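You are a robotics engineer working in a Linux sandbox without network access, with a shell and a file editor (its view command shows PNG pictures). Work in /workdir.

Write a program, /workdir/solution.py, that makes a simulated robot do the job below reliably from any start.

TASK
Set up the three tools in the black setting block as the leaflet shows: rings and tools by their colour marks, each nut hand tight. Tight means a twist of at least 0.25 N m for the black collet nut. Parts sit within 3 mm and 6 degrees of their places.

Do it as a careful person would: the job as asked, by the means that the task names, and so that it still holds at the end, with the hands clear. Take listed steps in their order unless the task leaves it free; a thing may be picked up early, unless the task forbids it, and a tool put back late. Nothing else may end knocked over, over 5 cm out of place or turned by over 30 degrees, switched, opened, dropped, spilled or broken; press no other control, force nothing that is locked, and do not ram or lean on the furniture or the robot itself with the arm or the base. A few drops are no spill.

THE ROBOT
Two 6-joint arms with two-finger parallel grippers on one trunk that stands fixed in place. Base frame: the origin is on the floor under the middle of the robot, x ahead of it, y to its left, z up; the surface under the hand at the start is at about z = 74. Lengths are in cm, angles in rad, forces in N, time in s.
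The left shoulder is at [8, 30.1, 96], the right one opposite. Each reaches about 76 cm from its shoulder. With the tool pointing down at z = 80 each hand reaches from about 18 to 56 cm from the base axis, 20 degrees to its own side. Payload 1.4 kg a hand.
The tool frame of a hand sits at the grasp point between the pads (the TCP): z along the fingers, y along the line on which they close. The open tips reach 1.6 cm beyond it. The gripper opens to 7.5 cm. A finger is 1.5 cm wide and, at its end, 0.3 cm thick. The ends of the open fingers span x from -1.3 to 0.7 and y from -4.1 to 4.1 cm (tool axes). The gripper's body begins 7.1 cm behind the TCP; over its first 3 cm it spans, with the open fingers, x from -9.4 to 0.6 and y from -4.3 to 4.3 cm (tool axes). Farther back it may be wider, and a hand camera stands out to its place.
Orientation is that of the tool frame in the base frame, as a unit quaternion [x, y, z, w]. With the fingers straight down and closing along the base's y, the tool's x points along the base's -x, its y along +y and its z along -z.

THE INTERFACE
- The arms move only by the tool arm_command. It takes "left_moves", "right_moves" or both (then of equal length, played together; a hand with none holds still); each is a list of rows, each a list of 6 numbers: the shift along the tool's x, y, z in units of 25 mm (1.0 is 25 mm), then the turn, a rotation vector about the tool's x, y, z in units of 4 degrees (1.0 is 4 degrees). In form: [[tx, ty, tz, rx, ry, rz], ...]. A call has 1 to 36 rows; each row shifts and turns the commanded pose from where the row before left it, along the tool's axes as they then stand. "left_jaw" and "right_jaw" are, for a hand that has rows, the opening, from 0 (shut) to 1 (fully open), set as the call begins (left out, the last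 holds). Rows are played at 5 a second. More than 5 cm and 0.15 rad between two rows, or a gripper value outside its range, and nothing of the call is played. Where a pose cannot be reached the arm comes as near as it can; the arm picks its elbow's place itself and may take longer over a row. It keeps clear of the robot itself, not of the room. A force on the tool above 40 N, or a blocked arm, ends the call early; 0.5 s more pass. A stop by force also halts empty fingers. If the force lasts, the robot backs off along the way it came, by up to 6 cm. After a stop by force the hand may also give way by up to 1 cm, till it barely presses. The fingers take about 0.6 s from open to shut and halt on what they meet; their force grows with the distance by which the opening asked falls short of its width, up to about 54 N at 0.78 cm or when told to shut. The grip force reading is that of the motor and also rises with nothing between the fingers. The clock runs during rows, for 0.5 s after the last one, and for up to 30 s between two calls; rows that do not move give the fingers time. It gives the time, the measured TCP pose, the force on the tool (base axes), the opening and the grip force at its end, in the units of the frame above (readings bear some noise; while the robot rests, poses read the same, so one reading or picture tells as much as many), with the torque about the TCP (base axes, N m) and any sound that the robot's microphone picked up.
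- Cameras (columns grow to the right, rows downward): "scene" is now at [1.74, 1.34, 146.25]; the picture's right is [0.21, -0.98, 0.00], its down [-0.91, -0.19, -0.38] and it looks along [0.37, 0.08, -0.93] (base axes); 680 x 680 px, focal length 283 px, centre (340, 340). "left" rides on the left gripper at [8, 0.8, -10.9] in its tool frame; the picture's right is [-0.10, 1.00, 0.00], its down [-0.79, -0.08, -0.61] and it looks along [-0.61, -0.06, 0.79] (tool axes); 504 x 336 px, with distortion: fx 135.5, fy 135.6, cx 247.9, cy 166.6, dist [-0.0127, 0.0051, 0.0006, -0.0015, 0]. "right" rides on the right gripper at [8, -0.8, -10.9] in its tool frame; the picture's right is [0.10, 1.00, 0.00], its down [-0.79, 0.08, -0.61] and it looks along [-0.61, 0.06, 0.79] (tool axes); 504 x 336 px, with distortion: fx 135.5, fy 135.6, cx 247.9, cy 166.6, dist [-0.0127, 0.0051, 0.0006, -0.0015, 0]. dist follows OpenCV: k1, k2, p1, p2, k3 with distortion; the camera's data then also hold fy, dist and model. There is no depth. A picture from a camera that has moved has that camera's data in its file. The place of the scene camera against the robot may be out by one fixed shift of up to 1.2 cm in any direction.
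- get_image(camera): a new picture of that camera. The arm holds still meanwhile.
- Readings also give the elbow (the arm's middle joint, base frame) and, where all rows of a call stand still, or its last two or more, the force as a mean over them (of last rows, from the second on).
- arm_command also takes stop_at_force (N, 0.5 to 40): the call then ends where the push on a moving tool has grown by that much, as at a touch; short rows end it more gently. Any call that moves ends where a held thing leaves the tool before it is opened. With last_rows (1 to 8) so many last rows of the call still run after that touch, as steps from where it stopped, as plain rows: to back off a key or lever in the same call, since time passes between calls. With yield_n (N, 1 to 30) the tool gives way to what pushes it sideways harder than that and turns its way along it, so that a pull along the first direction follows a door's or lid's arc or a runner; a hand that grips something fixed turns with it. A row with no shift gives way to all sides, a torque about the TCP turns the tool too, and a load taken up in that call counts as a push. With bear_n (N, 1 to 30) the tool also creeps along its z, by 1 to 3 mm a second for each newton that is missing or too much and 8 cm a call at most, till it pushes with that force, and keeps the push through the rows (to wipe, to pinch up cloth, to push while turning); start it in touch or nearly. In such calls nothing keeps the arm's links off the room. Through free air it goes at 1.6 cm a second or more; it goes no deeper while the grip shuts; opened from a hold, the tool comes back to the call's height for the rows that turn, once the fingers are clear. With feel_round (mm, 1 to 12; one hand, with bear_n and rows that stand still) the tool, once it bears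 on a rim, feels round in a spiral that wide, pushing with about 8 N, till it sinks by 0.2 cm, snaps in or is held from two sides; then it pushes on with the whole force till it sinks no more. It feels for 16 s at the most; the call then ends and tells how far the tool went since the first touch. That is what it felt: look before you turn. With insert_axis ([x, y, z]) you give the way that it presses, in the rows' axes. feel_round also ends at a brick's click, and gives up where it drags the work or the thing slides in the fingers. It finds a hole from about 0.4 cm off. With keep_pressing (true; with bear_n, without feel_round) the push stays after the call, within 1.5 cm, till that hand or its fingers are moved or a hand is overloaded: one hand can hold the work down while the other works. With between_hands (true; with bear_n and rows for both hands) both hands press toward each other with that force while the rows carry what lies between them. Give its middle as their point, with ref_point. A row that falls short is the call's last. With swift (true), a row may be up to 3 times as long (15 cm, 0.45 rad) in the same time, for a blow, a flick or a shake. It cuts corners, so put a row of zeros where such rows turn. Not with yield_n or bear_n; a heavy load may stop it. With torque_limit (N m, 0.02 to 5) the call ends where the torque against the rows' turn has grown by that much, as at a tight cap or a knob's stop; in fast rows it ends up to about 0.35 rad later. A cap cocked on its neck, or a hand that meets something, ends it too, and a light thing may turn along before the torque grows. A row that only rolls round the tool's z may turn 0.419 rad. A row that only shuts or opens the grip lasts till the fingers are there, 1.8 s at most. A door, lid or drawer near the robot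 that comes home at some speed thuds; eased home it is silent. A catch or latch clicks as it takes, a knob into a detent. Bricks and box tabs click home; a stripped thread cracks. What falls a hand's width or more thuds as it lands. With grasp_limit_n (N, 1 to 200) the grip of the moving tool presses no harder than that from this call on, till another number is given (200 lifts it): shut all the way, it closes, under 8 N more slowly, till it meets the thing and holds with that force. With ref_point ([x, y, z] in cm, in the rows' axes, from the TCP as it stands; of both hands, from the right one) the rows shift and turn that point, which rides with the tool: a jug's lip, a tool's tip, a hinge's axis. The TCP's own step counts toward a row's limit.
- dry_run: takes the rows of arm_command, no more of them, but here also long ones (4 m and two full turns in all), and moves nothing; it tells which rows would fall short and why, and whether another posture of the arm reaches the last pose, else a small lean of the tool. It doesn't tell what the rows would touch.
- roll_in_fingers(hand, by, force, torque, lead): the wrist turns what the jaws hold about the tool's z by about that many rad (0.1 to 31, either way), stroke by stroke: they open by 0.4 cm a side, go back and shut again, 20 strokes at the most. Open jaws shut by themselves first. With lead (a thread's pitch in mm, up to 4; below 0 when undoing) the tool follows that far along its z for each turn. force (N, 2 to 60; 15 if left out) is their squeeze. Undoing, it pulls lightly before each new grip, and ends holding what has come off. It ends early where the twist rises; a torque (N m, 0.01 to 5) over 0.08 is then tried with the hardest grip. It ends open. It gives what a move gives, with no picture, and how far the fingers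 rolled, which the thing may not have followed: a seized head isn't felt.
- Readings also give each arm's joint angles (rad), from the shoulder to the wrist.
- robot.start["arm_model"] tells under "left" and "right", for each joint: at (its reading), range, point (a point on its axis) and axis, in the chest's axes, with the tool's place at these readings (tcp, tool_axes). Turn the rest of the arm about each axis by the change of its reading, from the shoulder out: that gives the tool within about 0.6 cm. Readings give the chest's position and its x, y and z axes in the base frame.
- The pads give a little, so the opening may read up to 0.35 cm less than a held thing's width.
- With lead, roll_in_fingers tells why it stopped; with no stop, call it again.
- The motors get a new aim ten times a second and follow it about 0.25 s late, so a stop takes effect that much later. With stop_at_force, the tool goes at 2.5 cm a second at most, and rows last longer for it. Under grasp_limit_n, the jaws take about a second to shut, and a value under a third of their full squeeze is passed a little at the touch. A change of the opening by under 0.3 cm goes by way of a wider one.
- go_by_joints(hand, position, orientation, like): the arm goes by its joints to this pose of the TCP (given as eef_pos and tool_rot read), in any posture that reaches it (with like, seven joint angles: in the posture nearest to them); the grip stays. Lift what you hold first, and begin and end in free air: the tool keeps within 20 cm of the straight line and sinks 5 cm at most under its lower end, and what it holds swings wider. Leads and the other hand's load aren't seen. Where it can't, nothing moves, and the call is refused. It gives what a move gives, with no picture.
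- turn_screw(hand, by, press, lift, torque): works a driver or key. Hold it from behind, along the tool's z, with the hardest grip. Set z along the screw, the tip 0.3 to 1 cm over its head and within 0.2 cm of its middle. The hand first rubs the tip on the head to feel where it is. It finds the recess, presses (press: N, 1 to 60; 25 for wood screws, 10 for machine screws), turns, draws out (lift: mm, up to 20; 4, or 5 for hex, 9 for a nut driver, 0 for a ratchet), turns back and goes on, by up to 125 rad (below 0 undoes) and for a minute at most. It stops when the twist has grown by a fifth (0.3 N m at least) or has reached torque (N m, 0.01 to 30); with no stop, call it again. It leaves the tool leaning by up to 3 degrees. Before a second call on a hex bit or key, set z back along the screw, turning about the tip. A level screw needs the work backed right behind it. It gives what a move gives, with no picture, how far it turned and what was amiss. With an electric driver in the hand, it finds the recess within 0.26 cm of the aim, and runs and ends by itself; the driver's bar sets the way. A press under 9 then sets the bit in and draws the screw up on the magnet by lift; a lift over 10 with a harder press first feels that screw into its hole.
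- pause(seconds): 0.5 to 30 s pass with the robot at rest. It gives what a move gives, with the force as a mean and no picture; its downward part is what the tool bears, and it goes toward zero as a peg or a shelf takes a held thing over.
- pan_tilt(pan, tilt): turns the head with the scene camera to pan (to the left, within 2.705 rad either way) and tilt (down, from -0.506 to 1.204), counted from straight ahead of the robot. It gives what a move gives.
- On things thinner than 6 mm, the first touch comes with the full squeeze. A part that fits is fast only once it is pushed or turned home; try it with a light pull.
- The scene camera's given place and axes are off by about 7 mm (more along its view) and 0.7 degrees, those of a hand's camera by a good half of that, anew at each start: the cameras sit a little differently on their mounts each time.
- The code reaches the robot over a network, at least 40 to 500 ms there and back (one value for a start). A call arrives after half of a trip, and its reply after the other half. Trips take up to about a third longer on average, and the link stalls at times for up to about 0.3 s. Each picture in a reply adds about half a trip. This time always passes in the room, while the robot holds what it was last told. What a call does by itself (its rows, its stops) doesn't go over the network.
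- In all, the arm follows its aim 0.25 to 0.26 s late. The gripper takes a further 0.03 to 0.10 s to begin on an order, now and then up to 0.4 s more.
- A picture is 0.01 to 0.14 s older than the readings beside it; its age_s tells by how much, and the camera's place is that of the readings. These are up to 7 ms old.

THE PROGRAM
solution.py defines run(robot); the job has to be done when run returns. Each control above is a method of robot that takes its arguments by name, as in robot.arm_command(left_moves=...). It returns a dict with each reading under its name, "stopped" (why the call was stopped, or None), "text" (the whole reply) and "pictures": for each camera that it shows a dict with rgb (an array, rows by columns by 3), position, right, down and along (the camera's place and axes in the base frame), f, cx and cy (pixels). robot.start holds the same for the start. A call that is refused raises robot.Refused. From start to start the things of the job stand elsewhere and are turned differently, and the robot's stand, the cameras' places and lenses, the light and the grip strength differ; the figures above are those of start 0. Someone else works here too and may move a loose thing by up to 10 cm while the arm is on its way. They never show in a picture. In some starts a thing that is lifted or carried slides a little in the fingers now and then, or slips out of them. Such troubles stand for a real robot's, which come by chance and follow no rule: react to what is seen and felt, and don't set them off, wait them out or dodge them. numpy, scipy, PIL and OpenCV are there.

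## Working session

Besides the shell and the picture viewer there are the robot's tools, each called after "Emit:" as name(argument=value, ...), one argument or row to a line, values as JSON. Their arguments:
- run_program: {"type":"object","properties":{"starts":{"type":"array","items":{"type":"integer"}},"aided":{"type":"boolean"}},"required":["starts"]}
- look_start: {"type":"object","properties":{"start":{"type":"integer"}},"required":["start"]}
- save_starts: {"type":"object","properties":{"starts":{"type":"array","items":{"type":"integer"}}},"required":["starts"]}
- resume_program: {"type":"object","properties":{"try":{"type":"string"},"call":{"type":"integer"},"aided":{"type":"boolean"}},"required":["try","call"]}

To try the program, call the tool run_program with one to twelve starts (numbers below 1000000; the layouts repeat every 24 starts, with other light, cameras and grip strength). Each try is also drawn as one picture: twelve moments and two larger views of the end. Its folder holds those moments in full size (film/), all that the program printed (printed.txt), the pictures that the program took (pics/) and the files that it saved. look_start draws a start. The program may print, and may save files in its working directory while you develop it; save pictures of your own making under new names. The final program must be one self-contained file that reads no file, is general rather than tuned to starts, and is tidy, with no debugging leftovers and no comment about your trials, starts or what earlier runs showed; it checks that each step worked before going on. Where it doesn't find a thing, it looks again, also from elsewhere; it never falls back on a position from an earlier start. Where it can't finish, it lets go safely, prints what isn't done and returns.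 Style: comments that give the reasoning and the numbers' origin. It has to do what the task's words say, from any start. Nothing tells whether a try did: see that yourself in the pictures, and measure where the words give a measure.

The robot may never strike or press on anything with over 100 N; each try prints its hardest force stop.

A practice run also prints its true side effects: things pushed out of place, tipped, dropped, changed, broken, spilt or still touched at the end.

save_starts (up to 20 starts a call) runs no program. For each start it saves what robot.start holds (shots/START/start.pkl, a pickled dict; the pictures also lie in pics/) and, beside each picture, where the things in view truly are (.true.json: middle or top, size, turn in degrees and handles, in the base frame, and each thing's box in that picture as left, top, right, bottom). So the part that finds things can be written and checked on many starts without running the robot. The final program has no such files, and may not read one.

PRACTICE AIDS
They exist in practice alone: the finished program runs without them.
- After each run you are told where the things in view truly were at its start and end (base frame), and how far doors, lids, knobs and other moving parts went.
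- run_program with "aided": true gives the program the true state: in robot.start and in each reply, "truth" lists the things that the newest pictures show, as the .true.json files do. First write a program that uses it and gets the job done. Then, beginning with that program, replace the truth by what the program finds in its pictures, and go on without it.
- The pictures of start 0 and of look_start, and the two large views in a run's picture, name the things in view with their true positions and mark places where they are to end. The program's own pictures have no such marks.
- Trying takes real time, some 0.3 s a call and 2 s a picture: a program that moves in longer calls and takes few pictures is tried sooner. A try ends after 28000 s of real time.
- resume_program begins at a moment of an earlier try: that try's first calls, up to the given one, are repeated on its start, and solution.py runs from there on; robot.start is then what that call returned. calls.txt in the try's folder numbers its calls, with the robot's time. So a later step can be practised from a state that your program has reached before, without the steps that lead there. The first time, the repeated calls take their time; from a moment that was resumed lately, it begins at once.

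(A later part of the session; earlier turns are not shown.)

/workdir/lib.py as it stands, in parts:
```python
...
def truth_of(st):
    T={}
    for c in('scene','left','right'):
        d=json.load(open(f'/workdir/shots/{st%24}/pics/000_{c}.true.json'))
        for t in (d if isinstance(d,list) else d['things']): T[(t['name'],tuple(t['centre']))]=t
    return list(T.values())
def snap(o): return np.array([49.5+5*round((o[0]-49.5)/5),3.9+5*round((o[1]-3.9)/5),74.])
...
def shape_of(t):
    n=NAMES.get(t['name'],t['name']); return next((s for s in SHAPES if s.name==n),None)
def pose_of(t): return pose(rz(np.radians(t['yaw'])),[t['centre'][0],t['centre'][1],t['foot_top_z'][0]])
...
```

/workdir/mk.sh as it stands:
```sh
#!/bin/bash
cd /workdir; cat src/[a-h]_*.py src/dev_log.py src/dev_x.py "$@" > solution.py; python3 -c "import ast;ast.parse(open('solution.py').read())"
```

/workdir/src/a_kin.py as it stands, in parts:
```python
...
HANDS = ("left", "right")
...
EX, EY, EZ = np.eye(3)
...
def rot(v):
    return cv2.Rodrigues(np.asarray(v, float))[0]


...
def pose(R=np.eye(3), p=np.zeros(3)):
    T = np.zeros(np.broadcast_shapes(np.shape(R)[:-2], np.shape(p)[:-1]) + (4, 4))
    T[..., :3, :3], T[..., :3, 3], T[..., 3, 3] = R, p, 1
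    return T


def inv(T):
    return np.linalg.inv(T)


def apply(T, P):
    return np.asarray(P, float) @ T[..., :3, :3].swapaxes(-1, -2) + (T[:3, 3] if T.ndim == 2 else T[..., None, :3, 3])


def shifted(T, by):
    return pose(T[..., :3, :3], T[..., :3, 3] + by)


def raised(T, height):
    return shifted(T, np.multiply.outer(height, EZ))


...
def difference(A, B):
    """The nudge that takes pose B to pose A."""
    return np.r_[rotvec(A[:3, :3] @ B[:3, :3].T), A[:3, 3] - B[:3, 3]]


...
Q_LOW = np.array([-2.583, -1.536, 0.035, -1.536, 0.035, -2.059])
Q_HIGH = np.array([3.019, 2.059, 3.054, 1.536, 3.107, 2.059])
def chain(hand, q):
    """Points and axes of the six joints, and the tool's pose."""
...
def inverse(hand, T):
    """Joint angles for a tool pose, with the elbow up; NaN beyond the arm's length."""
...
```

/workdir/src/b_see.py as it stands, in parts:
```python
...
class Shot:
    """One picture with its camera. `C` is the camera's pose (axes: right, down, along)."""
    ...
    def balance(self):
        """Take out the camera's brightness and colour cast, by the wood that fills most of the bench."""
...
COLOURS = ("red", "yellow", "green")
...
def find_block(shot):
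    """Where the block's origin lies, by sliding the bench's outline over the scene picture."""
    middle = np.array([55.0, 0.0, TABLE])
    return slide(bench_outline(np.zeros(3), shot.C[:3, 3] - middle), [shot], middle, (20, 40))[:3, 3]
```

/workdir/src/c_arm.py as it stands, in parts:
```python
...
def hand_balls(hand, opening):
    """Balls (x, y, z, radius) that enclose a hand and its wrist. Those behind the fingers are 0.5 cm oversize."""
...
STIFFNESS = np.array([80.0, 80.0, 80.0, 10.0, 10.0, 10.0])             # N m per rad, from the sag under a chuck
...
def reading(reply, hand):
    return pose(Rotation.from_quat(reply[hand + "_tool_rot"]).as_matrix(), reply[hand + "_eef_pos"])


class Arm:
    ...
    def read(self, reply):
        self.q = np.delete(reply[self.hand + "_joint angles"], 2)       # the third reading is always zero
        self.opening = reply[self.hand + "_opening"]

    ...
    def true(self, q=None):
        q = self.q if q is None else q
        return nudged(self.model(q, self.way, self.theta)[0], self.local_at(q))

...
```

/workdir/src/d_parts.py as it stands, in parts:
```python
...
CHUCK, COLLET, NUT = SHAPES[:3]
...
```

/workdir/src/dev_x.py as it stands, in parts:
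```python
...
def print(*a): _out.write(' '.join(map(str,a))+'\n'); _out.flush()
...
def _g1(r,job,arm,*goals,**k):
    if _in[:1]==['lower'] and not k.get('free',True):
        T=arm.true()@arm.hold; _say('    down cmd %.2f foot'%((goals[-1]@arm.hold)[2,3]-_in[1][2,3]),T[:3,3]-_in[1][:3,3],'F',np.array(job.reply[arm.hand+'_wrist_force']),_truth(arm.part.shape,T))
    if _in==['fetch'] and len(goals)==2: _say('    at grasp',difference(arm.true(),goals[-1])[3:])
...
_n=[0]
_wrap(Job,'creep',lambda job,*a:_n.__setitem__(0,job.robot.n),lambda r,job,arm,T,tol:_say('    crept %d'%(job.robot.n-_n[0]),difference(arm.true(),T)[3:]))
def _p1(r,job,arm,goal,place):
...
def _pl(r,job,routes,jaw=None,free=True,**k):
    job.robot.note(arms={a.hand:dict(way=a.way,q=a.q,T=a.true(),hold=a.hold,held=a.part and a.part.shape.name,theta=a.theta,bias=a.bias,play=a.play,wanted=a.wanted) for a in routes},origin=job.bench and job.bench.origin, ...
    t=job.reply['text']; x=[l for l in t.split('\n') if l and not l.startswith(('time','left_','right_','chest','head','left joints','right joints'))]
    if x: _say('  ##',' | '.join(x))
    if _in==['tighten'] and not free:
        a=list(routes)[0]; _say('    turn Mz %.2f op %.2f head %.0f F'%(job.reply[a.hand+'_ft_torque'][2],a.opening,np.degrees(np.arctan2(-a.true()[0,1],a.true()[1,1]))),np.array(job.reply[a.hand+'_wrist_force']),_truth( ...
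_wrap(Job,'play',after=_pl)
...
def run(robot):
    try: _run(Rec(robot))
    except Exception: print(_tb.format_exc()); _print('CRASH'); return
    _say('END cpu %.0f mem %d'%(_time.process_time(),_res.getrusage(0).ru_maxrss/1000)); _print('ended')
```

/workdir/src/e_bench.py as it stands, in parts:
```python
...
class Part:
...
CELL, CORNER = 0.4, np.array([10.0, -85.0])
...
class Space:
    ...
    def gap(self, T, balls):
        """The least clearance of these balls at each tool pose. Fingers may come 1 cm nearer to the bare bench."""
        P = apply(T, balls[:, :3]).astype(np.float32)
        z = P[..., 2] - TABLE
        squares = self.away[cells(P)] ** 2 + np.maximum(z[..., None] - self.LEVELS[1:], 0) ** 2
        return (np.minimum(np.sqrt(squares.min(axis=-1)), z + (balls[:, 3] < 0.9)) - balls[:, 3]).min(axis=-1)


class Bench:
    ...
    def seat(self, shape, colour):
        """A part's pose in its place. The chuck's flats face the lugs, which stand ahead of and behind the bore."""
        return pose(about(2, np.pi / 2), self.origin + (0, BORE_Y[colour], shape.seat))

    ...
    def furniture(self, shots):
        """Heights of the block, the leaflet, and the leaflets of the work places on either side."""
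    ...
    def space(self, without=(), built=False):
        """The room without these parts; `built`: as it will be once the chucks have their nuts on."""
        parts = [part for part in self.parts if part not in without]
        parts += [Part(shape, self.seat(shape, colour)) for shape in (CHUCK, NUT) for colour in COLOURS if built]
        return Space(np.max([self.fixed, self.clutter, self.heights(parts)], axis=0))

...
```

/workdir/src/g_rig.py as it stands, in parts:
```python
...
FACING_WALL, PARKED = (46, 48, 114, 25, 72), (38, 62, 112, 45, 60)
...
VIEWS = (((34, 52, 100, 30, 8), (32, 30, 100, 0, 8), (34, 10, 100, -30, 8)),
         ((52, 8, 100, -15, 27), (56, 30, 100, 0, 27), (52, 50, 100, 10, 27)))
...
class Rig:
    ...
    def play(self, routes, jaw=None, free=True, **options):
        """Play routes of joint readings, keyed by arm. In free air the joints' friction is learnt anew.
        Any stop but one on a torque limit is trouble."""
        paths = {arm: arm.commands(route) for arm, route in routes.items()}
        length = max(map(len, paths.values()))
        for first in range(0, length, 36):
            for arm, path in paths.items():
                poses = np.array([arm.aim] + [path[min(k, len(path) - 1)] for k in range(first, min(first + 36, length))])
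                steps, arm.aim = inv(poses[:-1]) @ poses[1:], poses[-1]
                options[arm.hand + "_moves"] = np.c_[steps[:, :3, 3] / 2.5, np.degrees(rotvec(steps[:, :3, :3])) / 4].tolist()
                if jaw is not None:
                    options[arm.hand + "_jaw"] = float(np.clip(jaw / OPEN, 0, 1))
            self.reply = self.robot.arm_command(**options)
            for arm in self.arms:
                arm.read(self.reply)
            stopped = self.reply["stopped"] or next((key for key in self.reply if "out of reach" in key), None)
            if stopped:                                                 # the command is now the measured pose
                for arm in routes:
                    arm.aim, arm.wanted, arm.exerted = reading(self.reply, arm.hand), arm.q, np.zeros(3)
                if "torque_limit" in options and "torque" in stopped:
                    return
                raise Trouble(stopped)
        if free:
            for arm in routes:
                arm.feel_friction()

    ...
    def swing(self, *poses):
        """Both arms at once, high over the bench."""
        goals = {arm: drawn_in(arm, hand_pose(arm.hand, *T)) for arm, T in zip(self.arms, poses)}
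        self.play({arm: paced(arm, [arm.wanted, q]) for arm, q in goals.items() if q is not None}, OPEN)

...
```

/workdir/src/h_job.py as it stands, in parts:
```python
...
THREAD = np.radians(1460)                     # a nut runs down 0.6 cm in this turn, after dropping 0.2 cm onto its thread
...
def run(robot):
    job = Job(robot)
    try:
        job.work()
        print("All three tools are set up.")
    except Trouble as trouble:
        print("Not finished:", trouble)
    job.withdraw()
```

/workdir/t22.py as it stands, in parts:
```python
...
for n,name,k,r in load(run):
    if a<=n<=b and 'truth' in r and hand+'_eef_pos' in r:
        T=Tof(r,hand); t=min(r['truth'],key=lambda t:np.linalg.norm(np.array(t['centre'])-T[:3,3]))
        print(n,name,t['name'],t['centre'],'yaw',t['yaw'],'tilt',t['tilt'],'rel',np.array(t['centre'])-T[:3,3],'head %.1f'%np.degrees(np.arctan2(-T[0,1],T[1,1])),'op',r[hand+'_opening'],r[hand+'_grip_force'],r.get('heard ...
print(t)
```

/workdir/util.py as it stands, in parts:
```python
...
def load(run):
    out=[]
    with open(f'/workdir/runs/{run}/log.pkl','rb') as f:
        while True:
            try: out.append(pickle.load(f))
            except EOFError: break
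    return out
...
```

```bash
cd /workdir && tail -8 runs/019_start48/out.txt | cut -c1-200
```

```text
  File "solution.py", line 1350, in fetch
    self.creep(arm, raised(part.T @ move.grasp, shape.hover))
    ~~~~~~~~~~^^^^^^^^^^^^^^^^^^^^^^^^^^^^^^^^^^^^^^^^^^^^^^^
  File "solution.py", line 1600, in g
    if after: after(r,*a,**k)
              ~~~~~^^^^^^^^^^
TypeError: <lambda>() missing 1 required positional argument: 'tol'
```

```bash
cd /workdir && sed -i 's/lambda r,job,arm,T,tol:_say/lambda r,job,arm,T,tol=9:tol<9 and _say/' src/dev_x.py && ./mk.sh && cat t20.py && python3 -c "
from lib import *
for t in truth_of(8): print(t)
" | grep -v "chuck\|ring\|nut\|spring" | cut -c1-200
```

```text
# planner on all 24 layouts from truth
exec(open('lib.py').read().replace('[b-h]','[b-f]'))
import time
np.set_printoptions(precision=1)
class FakeArm(Arm):
    def __init__(s,h):
        s.hand=h; s.shoulder=pose(p=SHOULDER[h]); s.theta=np.zeros(24); s.way=np.zeros(6); s.local=np.zeros(6); s.q=s.wanted=s.local_q=inverse(h,pose(attitude(SIDE[h]*.8,1.25),(38,62*SIDE[h],114)))
def bench_of(k):
    if os.path.exists(f'tmp/bench{k}.pkl'): o,f,c=pickle.load(open(f'tmp/bench{k}.pkl','rb')); B=Bench(o); B.fixed,B.clutter=f,c
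    else:
        d=pickle.load(open(f'shots/{k}/start.pkl','rb')); sc=Shot(d['pictures']['scene']); sc.balance(); o=find_block(sc); B=Bench(o); B.fixed=B.furniture([sc]); so=snap(o); B.origin=so
        B.fixed=np.roll(B.fixed,np.round((so-o)[:2]/CELL).astype(int),(0,1)); B.clutter=0*B.fixed
    B.parts=[Part(shape_of(t),pose_of(t)) for t in truth_of(k) if shape_of(t)]
    return B
if __name__=='__main__':
  for k in map(int,sys.argv[1:] or range(24)):
    B=bench_of(k); arms=[FakeArm(h) for h in HANDS]; t0=time.time(); out=[]
    if len(B.parts)!=15: print(k,'parts',len(B.parts),[s.name for s in SHAPES if B.lacking(s)])
    for step in STEPS:
        for it in range(8):
            try: m=next_move(B,arms,step)
            except Trouble as e: out.append('!!'+str(e)); break
            if not m: break
            p=m.part
            if m.cost>4: out.append('%s%s>%s %s%.0f c%.1f'%(p.shape.name,p.T[:2,3].round(),m.place or m.goal[:2,3],m.arm.hand[0],np.degrees(np.arccos(-m.grasp[2,2])),m.cost))
            p.T,p.place=m.goal,m.place
    print(k,B.origin[:2],'%.0fs'%(time.time()-t0),' '.join(out))
{'name': 'twist drill', 'centre': [57.4, -44.3, 80.2], 'size': [1.2, 1.2, 11.4], 'yaw': -8.0, 'tilt': 0, 'foot_top_z': [74.5, 85.9]}
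{'name': 'countersink', 'centre': [48.8, -53.6, 78.3], 'size': [2.5, 2.5, 8.5], 'yaw': -171.0, 'tilt': 0, 'foot_top_z': [74.0, 82.5], 'box': [137, 151, 160, 172]}
{'name': 'edge finder', 'centre': [58.2, -38.8, 80.1], 'size': [1.8, 1.8, 11.2], 'yaw': -8.0, 'tilt': 0, 'foot_top_z': [74.5, 85.7]}
{'name': 'collet stand', 'centre': [45.9, -39.1, 74.8], 'size': [16.0, 4.0, 1.7], 'yaw': -90.0, 'tilt': 0, 'foot_top_z': [74.0, 75.7], 'box': [176, 141, 236, 164]}
```

```bash
cd /workdir && cat > mock.py <<'EOF'
"""offline logic test: ideal arms, stubbed perception.  mock.py [-v] [-x extra.py] layouts..."""
import sys,os,time,io,contextlib,traceback
os.environ['OMP_NUM_THREADS']=os.environ['OPENBLAS_NUM_THREADS']='1'
exec(open('/workdir/lib.py').read())
def bench_of(k):
    f=f'/workdir/tmp/bench{k}.pkl'
    if not os.path.exists(f):
        d=pickle.load(open(f'/workdir/shots/{k}/start.pkl','rb')); sc=Shot(d['pictures']['scene']); sc.balance(); o=find_block(sc); B=Bench(o); B.fixed=B.furniture([sc]); so=snap(o)
        fx=np.roll(B.fixed,np.round((so-o)[:2]/CELL).astype(int),(0,1)); pickle.dump((so,fx,0*fx),open(f,'wb'))
    o,f,c=pickle.load(open(f,'rb')); B=Bench(snap(o)); B.fixed,B.clutter=f,c
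    B.parts=[Part(shape_of(t),pose_of(t)) for t in truth_of(k) if shape_of(t)]
    return B
class Mock:
    class Refused(Exception): pass
    def __init__(s,k,event=None):
        s.W=bench_of(k); s.start=pickle.load(open(f'/workdir/shots/{k}/start.pkl','rb')); s.event=event; s.n=0
        s.T={h:reading(s.start,h) for h in HANDS}; s.op={h:7.5 for h in HANDS}; s.held={h:None for h in HANDS}; s.t=0.; s.Mz={h:0 for h in HANDS}; s.worst={}; s.lifts=0
        for h in HANDS: s.start[h+'_joint angles']=np.insert(inverse(h,s.T[h]),2,0)
    def reply(s,stopped=None):
        r=dict(stopped=stopped,time=s.t,text='')
        for h in HANDS:
            r.update({h+'_eef_pos':s.T[h][:3,3],h+'_tool_rot':Rotation.from_matrix(s.T[h][:3,:3]).as_quat(),h+'_joint angles':np.insert(inverse(h,s.T[h]),2,0),h+'_opening':s.op[h],h+'_ft_torque':[0,0,s.Mz[h]],h+'_wrist_force':[0,0,0],h+'_grip_force':0})
        return r
    def pan_tilt(s,**k): return s.reply()
    def jaw(s,h,w):
        T=s.T[h]
        if s.held[h] and w>s.op[h]:
            p,hold=s.held[h]; s.held[h]=None; s.Mz[h]=0
            if not p.place:
                c=[c for c in COLOURS if np.linalg.norm(p.T[:2,3]-s.W.seat(p.shape,c)[:2,3])<.4]
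                up=p.T[2,2]>.98
                if c and up: p.place=c[0]; assert abs(p.T[2,3]-74-p.shape.seat)<.7,('height',p.shape.name,p.T[2,3]); p.T=s.W.seat(p.shape,c[0])
                elif up or p.T[2,2]<-.98: assert apply(p.T,p.shape.skin)[:,2].min()<74.5,('dropped',p.shape.name); p.T=raised(p.T,74-apply(p.T,p.shape.skin)[:,2].min())
                else: assert apply(p.T,p.shape.skin)[:,2].min()<74.7,('dropped',p.shape.name)
        if not s.held[h] and w<s.op[h]:
            for p in sorted(s.W.parts,key=lambda p:-p.shape.width if p.shape is not CHUCK or not p.place else 0):
                P=apply(inv(T)@p.T,p.shape.skin); P=P[(P[:,2]>-2)&(P[:,2]<1.5)&(P[:,0]<.6)&(P[:,0]>-1.5)&(abs(P[:,1])<s.op[h]/2)]
                if len(P) and np.ptp(P[:,1])>w and not(p.place and p.shape.step=='ring' and T[2,3]>84):
                    s.held[h]=(p,inv(T)@p.T); s.op[h]=np.ptp(P[:,1])-.1; s.lifts+=1
                    if p.shape is not NUT or not p.place: p.place=None
                    return
        if not s.held[h]: s.op[h]=w
    def arm_command(s,**k):
        s.n+=1; hs=[h for h in HANDS if h+'_moves' in k]; n=len(k[hs[0]+'_moves']); assert 0<n<=36; s.t+=n*.2+.7; stop=None
        for h in hs:
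            if h+'_jaw' in k: s.jaw(h,7.5*k[h+'_jaw'])
        for h in hs:
            p=s.held[h] and s.held[h][0]; Ts=[]
            for row in np.array(k[h+'_moves']):
                d=pose(rot(np.radians(4*row[3:])),2.5*row[:3]); assert np.linalg.norm(row[:3])<=2 and np.linalg.norm(row[3:])*np.radians(4)<=.15
                T0=s.T[h]; s.T[h]=T0@d; q=inverse(h,s.T[h]); assert np.all(q>Q_LOW-1e-6) and np.all(q<Q_HIGH+1e-6),('reach',q); Ts.append(s.T[h])
                if p and p.shape is NUT and p.place:
                    p.turned-=difference(s.T[h],T0)[2]; s.Mz[h]=max(p.turned-THREAD-1,0)*2.6; p.T=shifted(s.W.seat(NUT,p.place),-(.2+.6*min(p.turned/THREAD,1))*EZ)
                    if s.Mz[h]>k.get('torque_limit',9): stop='torque'; break
                elif p:
                    p.T=s.T[h]@s.held[h][1]
                    if s.event and s.event(s,h,p): s.held[h]=None; s.op[h]=0.; stop='the held thing left the tool'; break
            Ts=np.array(Ts); near=[x for x in s.W.parts if x is p or np.linalg.norm(x.T[:2,3]-Ts[:,:2,3],axis=1).min()<1.8 and x.place]
            if Ts[:,2,3].min()<104:
                sp=s.W.space(near); g=sp.gap(Ts,hand_balls(h,s.op[h])).min(); s.worst['hand']=min(s.worst.get('hand',(9,)),(round(float(g),1),s.n))
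                J=chain(h,inverse(h,Ts))[0]; L=np.concatenate([J[2]+(J[3]-J[2])*u for u in (.3,.6,.8,1)]); g=sp.gap(pose(p=L),np.array([[0,0,0,4.5]])).min(); s.worst['arm']=min(s.worst.get('arm',(9,)),(round(float(g),1),s.n))
        return s.reply(stop)
    def note(s,**k): pass
class Fake: pass
def _look(job,arm):
    if arm.part: arm.part.T=arm.true()@arm.hold
    f=Fake(); f.arm=arm; return f
def _survey(job,variant=0):
    W=job.robot.W
    if not job.bench: job.bench=Bench(W.origin); job.bench.fixed,job.bench.clutter=W.fixed,W.clutter
    for row in VIEWS:
        for l,r in zip(row,row[::-1]): job.swing(l,r)
    job.bench.parts=[p for p in job.bench.parts if p.place]+[Part(p.shape,p.T.copy()) for p in W.parts if not p.place]
def settled(shape,T,shots,doubt):
    p=min((p for p in M.W.parts if p.shape is shape),key=lambda p:np.linalg.norm(p.T[:3,3]-T[:3,3]))
    if np.linalg.norm(p.T[:3,3]-T[:3,3])>1: return T,0.
    return (p.T.copy() if shape is CHUCK else pose(T[:3,:3],p.T[:3,3])),1.
def in_hand(shape,T,hold,shot): return hold,2.
Rig.look=_look; Rig.survey=_survey; Rig.begin=lambda job:job.swing(FACING_WALL,FACING_WALL)
Arm.feel_friction=lambda a:setattr(a,'wanted',a.q)
PLAY=PLAY*0; STIFFNESS=STIFFNESS*1e6
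if os.path.exists('/workdir/mock_more.py'): exec(open('/workdir/mock_more.py').read())
def trial(k,event=None,verbose=False):
    global M
    M=Mock(k,event); t0=time.time(); out=io.StringIO()
    with contextlib.redirect_stdout(sys.stdout if verbose else out):
        try: run(M)
        except Exception: print(traceback.format_exc()[-700:])
    ok=all(p.done for p in M.W.parts) and all(p.turned>THREAD for p in M.W.parts if p.shape is NUT)
    print(k,'OK' if ok else 'FAIL','%d calls %d grips sim %.0f cpu %.0f'%(M.n,M.lifts,M.t,time.time()-t0),M.worst,out.getvalue().replace('All three tools are set up.\n','').strip().replace('\n',' | ')[-900:],flush=True)
    return ok
if __name__=='__main__':
    for k in map(int,sys.argv[1:] or range(24)): trial(k)
EOF
(python3 mock.py 0 1 2 3 4 5 6 7 8 9 10 11 > tmp/m1.txt &  python3 mock.py 12 13 14 15 16 17 18 19 20 21 22 23 > tmp/m2.txt; wait); cat tmp/m1.txt tmp/m2.txt | cut -c1-700
```

```text
0 OK 351 calls 49 grips sim 1025 cpu 15 {'hand': (0.1, 11), 'arm': (9,)} 
1 OK 332 calls 48 grips sim 953 cpu 14 {'hand': (0.1, 11), 'arm': (9,)} 
2 OK 338 calls 50 grips sim 987 cpu 15 {'hand': (0.1, 11), 'arm': (9,)} 
3 OK 355 calls 55 grips sim 1046 cpu 16 {'hand': (0.1, 11), 'arm': (9,)} 
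4 OK 346 calls 50 grips sim 1035 cpu 16 {'hand': (0.1, 11), 'arm': (9,)} 
5 OK 370 calls 56 grips sim 1083 cpu 17 {'hand': (0.1, 24), 'arm': (9,)} 
6 OK 361 calls 54 grips sim 1050 cpu 18 {'hand': (0.1, 11), 'arm': (9,)} 
7 OK 368 calls 63 grips sim 1067 cpu 16 {'hand': (0.1, 11), 'arm': (9,)} 
8 OK 340 calls 50 grips sim 994 cpu 17 {'hand': (0.1, 11), 'arm': (9,)} 
9 OK 354 calls 54 grips sim 1009 cpu 16 {'hand': (0.1, 24), 'arm': (8.4, 141)} 
10 OK 343 calls 50 grips sim 1006 cpu 16 {'hand': (0.1, 11), 'arm': (5.5, 303)} 
11 OK 342 calls 49 grips sim 1024 cpu 15 {'hand': (0.1, 41), 'arm': (9,)} 
12 OK 395 calls 64 grips sim 1129 cpu 14 {'hand': (0.1, 38), 'arm': (9,)} 
13 OK 344 calls 49 grips sim 1031 cpu 14 {'hand': (0.1, 11), 'arm': (9,)} 
14 OK 356 calls 56 grips sim 1038 cpu 14 {'hand': (0.1, 11), 'arm': (9,)} 
15 OK 370 calls 63 grips sim 1089 cpu 15 {'hand': (0.1, 25), 'arm': (9,)} 
16 OK 354 calls 55 grips sim 1048 cpu 14 {'hand': (0.1, 26), 'arm': (9,)} 
17 OK 361 calls 54 grips sim 1046 cpu 15 {'hand': (0.1, 25), 'arm': (9,)} 
18 OK 359 calls 55 grips sim 1056 cpu 15 {'hand': (0.1, 11), 'arm': (9,)} 
19 OK 354 calls 55 grips sim 1024 cpu 15 {'hand': (0.1, 26), 'arm': (7.0, 297)} 
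20 OK 372 calls 57 grips sim 1071 cpu 17 {'hand': (0.1, 25), 'arm': (9,)} 
21 OK 362 calls 54 grips sim 1043 cpu 15 {'hand': (0.1, 11), 'arm': (9,)} 
22 OK 345 calls 49 grips sim 1034 cpu 14 {'hand': (0.1, 11), 'arm': (9,)} 
23 OK 340 calls 49 grips sim 1003 cpu 14 {'hand': (0.1, 11), 'arm': (9,)} 
```

Emit:
run_program(
  starts=[48,49,50,51,52,53,55,56],
  aided=true,
)

```text
start 48: the program ran to its end; ended at 1074 s after 470 calls; force stops 0; side effects: none; picture: runs/020_start48/film.png
truly, at the start (base frame, cm): bare collet chuck middle [42.0, 32.3, 78.9], turned -50.0 degrees; red marker ring middle [31.3, 35.5, 74.7], turned -123.0 degrees; spring collet middle [36.8, -23.3, 75.7], turned 47.0 degrees; twist drill middle [55.4, -18.7, 80.2], turned 14.0 degrees; bare collet chuck middle [51.8, 51.2, 78.9], turned 7.0 degrees; yellow marker ring middle [31.7, 27.6, 74.7], turned 179.0 degrees; spring collet middle [38.1, 13.9, 75.7], turned -164.0 degrees; countersink middle [35.5, 21.4, 78.3], turned 43.0 degrees; bare collet chuck middle [40.9, 57.2, 78.9], turned -52.0 degrees; green marker ring middle [50.8, 38.6, 74.7], turned 73.0 degrees; spring collet middle [67.2, -23.4, 75.7], turned -154.0 degrees; edge finder middle [54.1, -13.4, 80.1], turned 14.0 degrees; black collet nut middle [33.1, 5.4, 75.2], turned -90.0 degrees; black collet nut middle [28.8, -1.7, 75.2], turned -47.0 degrees; black collet nut middle [37.1, -8.1, 75.2], turned 96.0 degrees; brass bush middle [33.9, -39.1, 75.0], turned -90.0 degrees
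truly, at the end (base frame, cm): bare collet chuck middle [49.4, 18.9, 79.9], turned -90.0 degrees; red marker ring middle [49.4, 29.0, 81.5], turned -161.0 degrees; spring collet middle [49.4, 28.9, 84.1], turned 105.0 degrees; twist drill middle [55.4, -18.7, 80.2], turned 14.0 degrees; bare collet chuck middle [49.4, 8.9, 79.9], turned -91.0 degrees; yellow marker ring middle [49.5, 18.9, 81.5], turned -142.0 degrees; spring collet middle [49.4, 18.9, 84.1], turned -145.0 degrees; countersink middle [35.5, 21.4, 78.3], turned 43.0 degrees; bare collet chuck middle [49.4, 29.0, 79.9], turned -93.0 degrees; green marker ring middle [49.4, 9.0, 81.5], turned 123.0 degrees; spring collet middle [49.4, 8.9, 84.1], turned -125.0 degrees; edge finder middle [54.1, -13.4, 80.1], turned 14.0 degrees; black collet nut middle [33.1, 5.4, 75.2], turned -90.0 degrees; black collet nut middle [28.8, -1.7, 75.2], turned -47.0 degrees; black collet nut middle [49.4, 29.0, 85.1], turned 16.0 degrees; white box left front ear middle [56.0, -55.2, 74.1], turned to -0.0 degrees (shut 90.0, open 0.0)
truly, parts that move: white box inner wall turns from 90 (shut) to 0 (open) degrees: 0 at the start, 0 to 0 on the way, 0 at the end; white box right front ear turns from 90 (shut) to 0 (open) degrees: -0 at the start, -0 to -0 on the way, -0 at the end; white box left front ear turns from 90 (shut) to 0 (open) degrees: -0 at the start, -0 to -0 on the way, -0 at the end; white box right side turns from 90 (shut) to 0 (open) degrees: 0 at the start, 0 to 0 on the way, 0 at the end; white box wall top turns from 90 (shut) to 0 (open) degrees: -0 at the start, -0 to -0 on the way, -0 at the end
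CRASH

start 49: the program ran to its end; ended at 207 s after 93 calls; force stops 0; side effects: ts chuck1 is still touched; picture: runs/020_start49/film.png
truly, at the start (base frame, cm): bare collet chuck middle [31.2, 24.5, 78.9], turned -33.0 degrees; red marker ring middle [32.7, 39.5, 74.7], turned 14.0 degrees; spring collet middle [37.2, 4.7, 75.7], turned -105.0 degrees; twist drill middle [53.0, -17.2, 80.2], turned -7.0 degrees; bare collet chuck middle [67.1, 46.1, 78.9], turned -127.0 degrees; yellow marker ring middle [41.4, 27.0, 74.7], turned 166.0 degrees; spring collet middle [38.0, 16.4, 75.7], turned -100.0 degrees; countersink middle [61.7, -14.0, 78.3], turned -157.0 degrees; bare collet chuck middle [51.0, 47.1, 78.9], turned -48.0 degrees; green marker ring middle [41.0, 54.1, 74.7], turned 175.0 degrees; spring collet middle [29.4, 14.6, 75.7], turned 29.0 degrees; edge finder middle [53.6, -11.8, 80.1], turned -7.0 degrees; black collet nut middle [31.4, 6.3, 75.2], turned 15.0 degrees; black collet nut middle [36.7, -8.7, 75.2], turned 21.0 degrees; black collet nut middle [39.4, -20.1, 75.2], turned 65.0 degrees; brass bush middle [33.9, -39.1, 75.0], turned -90.0 degrees
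truly, at the end (base frame, cm): bare collet chuck middle [49.4, 8.9, 79.9], turned -90.0 degrees; red marker ring middle [32.7, 39.5, 74.7], turned 14.0 degrees; spring collet middle [37.2, 4.7, 75.7], turned -105.0 degrees; twist drill middle [53.0, -17.2, 80.2], turned -7.0 degrees; bare collet chuck middle [29.8, -15.3, 82.2], turned 177.0 degrees; countersink middle [61.7, -14.0, 78.3], turned -157.0 degrees; bare collet chuck middle [49.4, 18.9, 79.9], turned -91.0 degrees; green marker ring middle [41.0, 54.1, 74.7], turned 175.0 degrees; edge finder middle [53.6, -11.8, 80.1], turned -7.0 degrees; black collet nut middle [39.4, -20.1, 75.2], turned 65.0 degrees; collet stand middle [45.9, -9.1, 74.8], turned -90.0 degrees; square flange middle [37.9, -30.1, 74.8], turned -95.0 degrees; slot nut middle [47.4, -30.1, 75.0], turned -82.0 degrees; tool stand middle [53.6, -11.8, 75.5], turned -97.0 degrees; brass bush middle [33.9, -39.1, 75.0], turned -90.0 degrees; spacer middle [42.9, -39.1, 74.8], turned -90.0 degrees
truly, parts that move: white box inner wall turns from 90 (shut) to 0 (open) degrees: 0 at the start, 0 to 0 on the way, 0 at the end; white box right front ear turns from 90 (shut) to 0 (open) degrees: -0 at the start, -0 to -0 on the way, -0 at the end; white box right side turns from 90 (shut) to 0 (open) degrees: 0 at the start, 0 to 0 on the way, 0 at the end
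CRASH

start 50: the program ran to its end; ended at 1368 s after 490 calls; force stops 0; side effects: none; picture: runs/020_start50/film.png
truly, at the start (base frame, cm): bare collet chuck middle [57.0, -1.7, 78.9], turned -174.0 degrees; red marker ring middle [39.6, 13.4, 74.7], turned -121.0 degrees; spring collet middle [60.8, -50.3, 75.7], turned -31.0 degrees; twist drill middle [55.4, -41.3, 80.2], turned 15.0 degrees; bare collet chuck middle [45.1, 25.2, 78.9], turned 163.0 degrees; yellow marker ring middle [34.1, 2.0, 74.7], turned -64.0 degrees; spring collet middle [37.5, -51.7, 75.7], turned 14.0 degrees; countersink middle [30.9, -14.4, 78.3], turned -118.0 degrees; bare collet chuck middle [66.6, 27.4, 78.9], turned 4.0 degrees; green marker ring middle [31.1, 22.1, 74.7], turned -1.0 degrees; spring collet middle [36.2, -45.5, 75.7], turned 128.0 degrees; edge finder middle [54.0, -36.0, 80.1], turned 15.0 degrees; black collet nut middle [41.4, -8.9, 75.2], turned 176.0 degrees; black collet nut middle [30.3, -33.6, 75.2], turned -176.0 degrees; black collet nut middle [37.9, -38.1, 75.2], turned -95.0 degrees; aluminium gripper finger middle [33.9, 42.9, 77.1], turned -90.0 degrees
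truly, at the end (base frame, cm): bare collet chuck middle [49.4, -21.1, 79.9], turned 90.0 degrees; red marker ring middle [49.4, -1.0, 81.5], turned -141.0 degrees; twist drill middle [49.4, -1.1, 88.1], turned 55.0 degrees; bare collet chuck middle [49.4, -1.1, 79.9], turned 90.0 degrees; yellow marker ring middle [49.3, -11.1, 81.5], turned -85.0 degrees; countersink middle [49.3, -11.1, 86.7], turned -128.0 degrees; bare collet chuck middle [49.4, -11.1, 79.9], turned -90.0 degrees; green marker ring middle [49.4, -21.0, 81.5], turned -51.0 degrees; edge finder middle [49.4, -21.1, 88.0], turned 24.0 degrees; black collet nut middle [49.4, -1.1, 85.1], turned -175.0 degrees; black collet nut middle [49.4, -11.1, 85.1], turned -169.0 degrees; black collet nut middle [49.4, -21.1, 85.1], turned -95.0 degrees; square flange middle [37.9, -60.1, 74.8], turned -95.0 degrees; toothed steel jaw middle [33.9, 65.0, 76.2], turned -90.0 degrees; spacer middle [42.9, -69.1, 74.8], turned -90.0 degrees; brass bush middle [33.9, -69.1, 75.0], turned -90.0 degrees
ended

start 51: the program ran to its end; ended at 1141 s after 462 calls; force stops 0; side effects: none; picture: runs/020_start51/film.png
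truly, at the start (base frame, cm): bare collet chuck middle [46.1, 25.1, 78.9], turned -158.0 degrees; red marker ring middle [49.3, 15.4, 74.7], turned -140.0 degrees; spring collet middle [40.9, -35.3, 75.7], turned 145.0 degrees; twist drill middle [63.4, -40.4, 80.2], turned 8.0 degrees; bare collet chuck middle [57.6, 27.6, 78.9], turned -137.0 degrees; yellow marker ring middle [39.8, 3.1, 74.7], turned 66.0 degrees; spring collet middle [56.2, -34.0, 75.7], turned -93.0 degrees; countersink middle [49.1, -49.5, 78.3], turned 107.0 degrees; bare collet chuck middle [43.7, -13.4, 78.9], turned 166.0 degrees; green marker ring middle [35.8, 22.3, 74.7], turned 131.0 degrees; spring collet middle [62.8, -22.1, 75.7], turned 143.0 degrees; edge finder middle [62.6, -35.0, 80.1], turned 8.0 degrees; black collet nut middle [35.3, -8.6, 75.2], turned 53.0 degrees; black collet nut middle [34.0, -19.7, 75.2], turned 19.0 degrees; black collet nut middle [41.2, -25.7, 75.2], turned -120.0 degrees; aluminium gripper finger middle [38.9, 40.9, 77.1], turned -90.0 degrees
truly, at the end (base frame, cm): bare collet chuck middle [54.4, -6.1, 79.9], turned 89.0 degrees; red marker ring middle [54.4, 3.8, 81.5], turned -149.0 degrees; twist drill middle [54.4, 3.9, 88.1], turned 48.0 degrees; bare collet chuck middle [54.4, 3.9, 79.9], turned -90.0 degrees; yellow marker ring middle [54.4, -6.1, 81.5], turned 43.0 degrees; countersink middle [54.4, -6.0, 86.7], turned 156.0 degrees; bare collet chuck middle [54.4, -16.1, 79.9], turned 90.0 degrees; green marker ring middle [54.5, -16.1, 81.5], turned 78.0 degrees; edge finder middle [54.4, -16.1, 88.0], turned 19.0 degrees; black collet nut middle [54.4, 3.9, 85.1], turned 50.0 degrees; black collet nut middle [54.4, -6.1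, 85.1], turned -6.0 degrees; black collet nut middle [54.4, -16.1, 85.1], turned -131.0 degrees; toothed steel jaw middle [38.9, 59.0, 76.2], turned -90.0 degrees; brass bush middle [38.9, -64.1, 75.0], turned -90.0 degrees; aluminium gripper finger middle [38.9, 47.9, 77.1], turned -90.0 degrees; spacer middle [47.9, -64.1, 74.8], turned -90.0 degrees
ended

start 52: the program ran to its end; ended at 1613 s after 635 calls; force stops 0; side effects: none; picture: runs/020_start52/film.png
truly, at the start (base frame, cm): bare collet chuck middle [41.2, 22.7, 78.9], turned 8.0 degrees; red marker ring middle [32.3, 19.1, 74.7], turned -178.0 degrees; spring collet middle [42.2, -32.3, 75.7], turned 82.0 degrees; twist drill middle [53.0, -21.2, 80.2], turned -1.0 degrees; bare collet chuck middle [56.5, 18.1, 78.9], turned -157.0 degrees; yellow marker ring middle [41.6, 6.0, 74.7], turned 172.0 degrees; spring collet middle [61.2, -26.9, 75.7], turned 133.0 degrees; countersink middle [67.0, -20.8, 78.3], turned -164.0 degrees; bare collet chuck middle [47.8, 31.4, 78.9], turned -147.0 degrees; green marker ring middle [33.7, 32.1, 74.7], turned 54.0 degrees; spring collet middle [32.6, -5.4, 75.7], turned 74.0 degrees; edge finder middle [53.1, -15.7, 80.1], turned -1.0 degrees; black collet nut middle [39.0, -4.1, 75.2], turned -116.0 degrees; black collet nut middle [38.4, -11.7, 75.2], turned -42.0 degrees; black collet nut middle [36.2, -20.1, 75.2], turned 165.0 degrees; brass bush middle [33.9, -49.1, 75.0], turned -90.0 degrees
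truly, at the end (base frame, cm): bare collet chuck middle [49.4, -1.1, 79.9], turned -90.0 degrees; red marker ring middle [49.5, 18.9, 81.5], turned -168.0 degrees; twist drill middle [49.4, 18.9, 88.1], turned 38.0 degrees; bare collet chuck middle [49.4, 18.9, 79.9], turned -91.0 degrees; yellow marker ring middle [49.4, 8.9, 81.5], turned -163.0 degrees; countersink middle [49.5, 8.9, 86.7], turned -145.0 degrees; bare collet chuck middle [49.4, 8.9, 79.9], turned -91.0 degrees; green marker ring middle [49.4, -1.1, 81.5], turned 15.0 degrees; edge finder middle [49.4, -1.2, 88.0], turned 37.0 degrees; black collet nut middle [49.4, 18.9, 85.1], turned -104.0 degrees; black collet nut middle [49.4, 8.9, 85.1], turned -34.0 degrees; black collet nut middle [49.4, -1.1, 85.1], turned 150.0 degrees; white box right front ear middle [33.8, -65.2, 74.1], turned to -0.0 degrees (shut 90.0, open 0.0); aluminium gripper finger middle [33.9, 62.9, 77.1], turned -90.0 degrees; white box front wall middle [44.9, -65.3, 74.1], turned to -0.0 degrees (shut 90.0, open 0.0); white box wall top middle [44.9, -62.5, 74.1], turned to -0.0 degrees (shut 90.0, open 0.0)
truly, parts that move: white box right front ear turns from 90 (shut) to 0 (open) degrees: -0 at the start, -0 to -0 on the way, -0 at the end; white box inner wall turns from 90 (shut) to 0 (open) degrees: 0 at the start, 0 to 0 on the way, 0 at the end; white box wall top turns from 90 (shut) to 0 (open) degrees: -0 at the start, -0 to -0 on the way, -0 at the end; white box front wall turns from 90 (shut) to 0 (open) degrees: -0 at the start, -0 to -0 on the way, -0 at the end
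ended

start 53: the program ran to its end; ended at 370 s after 185 calls; force stops 0; side effects: ts ring2 is still touched; picture: runs/020_start53/film.png
truly, at the start (base frame, cm): bare collet chuck middle [55.5, 40.3, 78.9], turned 40.0 degrees; red marker ring middle [45.3, 24.9, 74.7], turned 39.0 degrees; spring collet middle [54.1, -28.9, 75.7], turned 60.0 degrees; twist drill middle [64.3, -27.2, 80.2], turned 0.0 degrees; bare collet chuck middle [35.7, 20.2, 78.9], turned -176.0 degrees; yellow marker ring middle [45.7, 7.2, 74.7], turned 37.0 degrees; spring collet middle [44.5, -16.1, 75.7], turned -130.0 degrees; countersink middle [61.0, 7.4, 78.3], turned 158.0 degrees; bare collet chuck middle [56.1, 27.5, 78.9], turned -115.0 degrees; green marker ring middle [41.5, 36.4, 74.7], turned 2.0 degrees; spring collet middle [43.7, -36.5, 75.7], turned -160.0 degrees; edge finder middle [64.3, -21.7, 80.1], turned 0.0 degrees; black collet nut middle [36.4, 2.8, 75.2], turned -102.0 degrees; black collet nut middle [44.9, -0.6, 75.2], turned -180.0 degrees; black collet nut middle [40.8, -25.9, 75.2], turned -125.0 degrees; square flange middle [42.9, -45.1, 74.8], turned -95.0 degrees
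truly, at the end (base frame, cm): bare collet chuck middle [54.4, 13.9, 79.9], turned 92.0 degrees; red marker ring middle [54.4, 13.9, 81.5], turned 19.0 degrees; spring collet middle [54.1, -28.9, 75.7], turned 60.0 degrees; twist drill middle [64.3, -27.2, 80.2], turned 0.0 degrees; bare collet chuck middle [54.4, -6.1, 79.9], turned 89.0 degrees; yellow marker ring middle [54.4, 3.9, 81.5], turned 37.0 degrees; spring collet middle [44.5, -16.1, 75.7], turned -130.0 degrees; bare collet chuck middle [54.4, 3.9, 79.9], turned -90.0 degrees; green marker ring middle [34.8, -6.2, 78.2], turned -19.0 degrees; spring collet middle [43.7, -36.5, 75.7], turned -160.0 degrees; edge finder middle [64.3, -21.7, 80.1], turned 0.0 degrees; black collet nut middle [36.4, 2.8, 75.2], turned -102.0 degrees; black collet nut middle [44.9, -0.6, 75.2], turned -180.0 degrees; black collet nut middle [40.8, -25.9, 75.2], turned -125.0 degrees; collet stand middle [52.4, -20.9, 74.8], turned -102.0 degrees; tool stand middle [64.3, -21.7, 75.5], turned -90.0 degrees
CRASH

start 55: the program ran to its end; ended at 1844 s after 820 calls; force stops 1, the hardest at 40 N; side effects: none; picture: runs/020_start55/film.png
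truly, at the start (base frame, cm): bare collet chuck middle [56.2, 30.4, 78.9], turned -19.0 degrees; red marker ring middle [40.2, 25.2, 74.7], turned 62.0 degrees; spring collet middle [47.4, 5.6, 75.7], turned 158.0 degrees; twist drill middle [66.8, -32.5, 80.2], turned -22.0 degrees; bare collet chuck middle [69.8, 31.2, 78.9], turned 155.0 degrees; yellow marker ring middle [51.8, 17.7, 74.7], turned -19.0 degrees; spring collet middle [56.3, -38.9, 75.7], turned -148.0 degrees; countersink middle [48.1, -29.2, 78.3], turned -152.0 degrees; bare collet chuck middle [74.6, 42.4, 78.9], turned 179.0 degrees; green marker ring middle [43.5, 41.4, 74.7], turned -60.0 degrees; spring collet middle [47.7, -7.3, 75.7], turned 178.0 degrees; edge finder middle [68.8, -27.4, 80.1], turned -22.0 degrees; black collet nut middle [40.1, 7.6, 75.2], turned -170.0 degrees; black collet nut middle [41.7, -6.2, 75.2], turned -160.0 degrees; black collet nut middle [44.9, -22.5, 75.2], turned 49.0 degrees; brass bush middle [43.9, -54.1, 75.0], turned -90.0 degrees
truly, at the end (base frame, cm): bare collet chuck middle [59.4, 13.9, 79.9], turned -90.0 degrees; red marker ring middle [59.5, 13.9, 81.5], turned 53.0 degrees; twist drill middle [59.5, 13.9, 88.1], turned 19.0 degrees; bare collet chuck middle [59.4, 3.9, 79.9], turned 89.0 degrees; yellow marker ring middle [59.5, 3.9, 81.5], turned -39.0 degrees; countersink middle [59.5, 3.9, 86.7], turned -123.0 degrees; bare collet chuck middle [59.4, -6.1, 79.9], turned 89.0 degrees; green marker ring middle [59.4, -6.0, 81.5], turned -120.0 degrees; edge finder middle [59.4, -6.0, 88.0], turned 17.0 degrees; black collet nut middle [59.4, -6.1, 85.1], turned 152.0 degrees; black collet nut middle [59.4, 13.9, 85.1], turned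 -150.0 degrees; black collet nut middle [59.4, 3.9, 85.1], turned 58.0 degrees; aluminium gripper finger middle [43.9, 57.9, 77.1], turned -90.0 degrees; brass bush middle [43.9, -54.1, 75.0], turned -90.0 degrees; white box right front ear middle [43.8, -70.2, 74.1], turned to -0.0 degrees (shut 90.0, open 0.0); aluminium gripper finger middle [43.9, 50.9, 77.1], turned -90.0 degrees
truly, parts that move: white box right front ear turns from 90 (shut) to 0 (open) degrees: -0 at the start, -0 to -0 on the way, -0 at the end
ended

start 56: the program ran to its end; ended at 422 s after 210 calls; force stops 0; side effects: none; picture: runs/020_start56/film.png
truly, at the start (base frame, cm): bare collet chuck middle [66.2, 23.0, 78.9], turned 58.0 degrees; red marker ring middle [49.5, 8.6, 74.7], turned -23.0 degrees; spring collet middle [50.9, -36.8, 75.7], turned -6.0 degrees; twist drill middle [57.4, -44.3, 80.2], turned -8.0 degrees; bare collet chuck middle [34.8, -13.0, 78.9], turned -15.0 degrees; yellow marker ring middle [37.5, -0.5, 74.7], turned 2.0 degrees; spring collet middle [40.4, -39.7, 75.7], turned 19.0 degrees; countersink middle [48.8, -53.6, 78.3], turned -171.0 degrees; bare collet chuck middle [57.5, 33.1, 78.9], turned -170.0 degrees; green marker ring middle [40.4, 19.5, 74.7], turned -92.0 degrees; spring collet middle [51.7, -44.2, 75.7], turned -169.0 degrees; edge finder middle [58.2, -38.8, 80.1], turned -8.0 degrees; black collet nut middle [42.1, -25.4, 75.2], turned -16.0 degrees; black collet nut middle [34.0, -21.8, 75.2], turned 28.0 degrees; black collet nut middle [31.4, -44.5, 75.2], turned -155.0 degrees; aluminium gripper finger middle [33.9, 42.9, 77.1], turned -90.0 degrees
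truly, at the end (base frame, cm): bare collet chuck middle [49.4, -1.1, 79.9], turned 92.0 degrees; red marker ring middle [29.7, -11.8, 74.7], turned -52.0 degrees; spring collet middle [50.9, -36.8, 75.7], turned -6.0 degrees; twist drill middle [57.4, -44.3, 80.2], turned -8.0 degrees; bare collet chuck middle [49.4, -21.1, 79.9], turned -91.0 degrees; yellow marker ring middle [49.4, -11.1, 81.5], turned -18.0 degrees; spring collet middle [40.4, -39.7, 75.7], turned 19.0 degrees; countersink middle [48.8, -53.6, 78.3], turned -171.0 degrees; bare collet chuck middle [49.4, -11.1, 79.9], turned 92.0 degrees; green marker ring middle [49.3, -21.1, 81.5], turned -132.0 degrees; spring collet middle [51.7, -44.2, 75.7], turned -169.0 degrees; edge finder middle [58.2, -38.8, 80.1], turned -8.0 degrees; black collet nut middle [42.1, -25.4, 75.2], turned -16.0 degrees; black collet nut middle [34.0, -21.8, 75.2], turned 28.0 degrees; black collet nut middle [31.4, -44.5, 75.2], turned -155.0 degrees; toothed steel jaw middle [33.9, 65.0, 76.2], turned -90.0 degrees
ended
```

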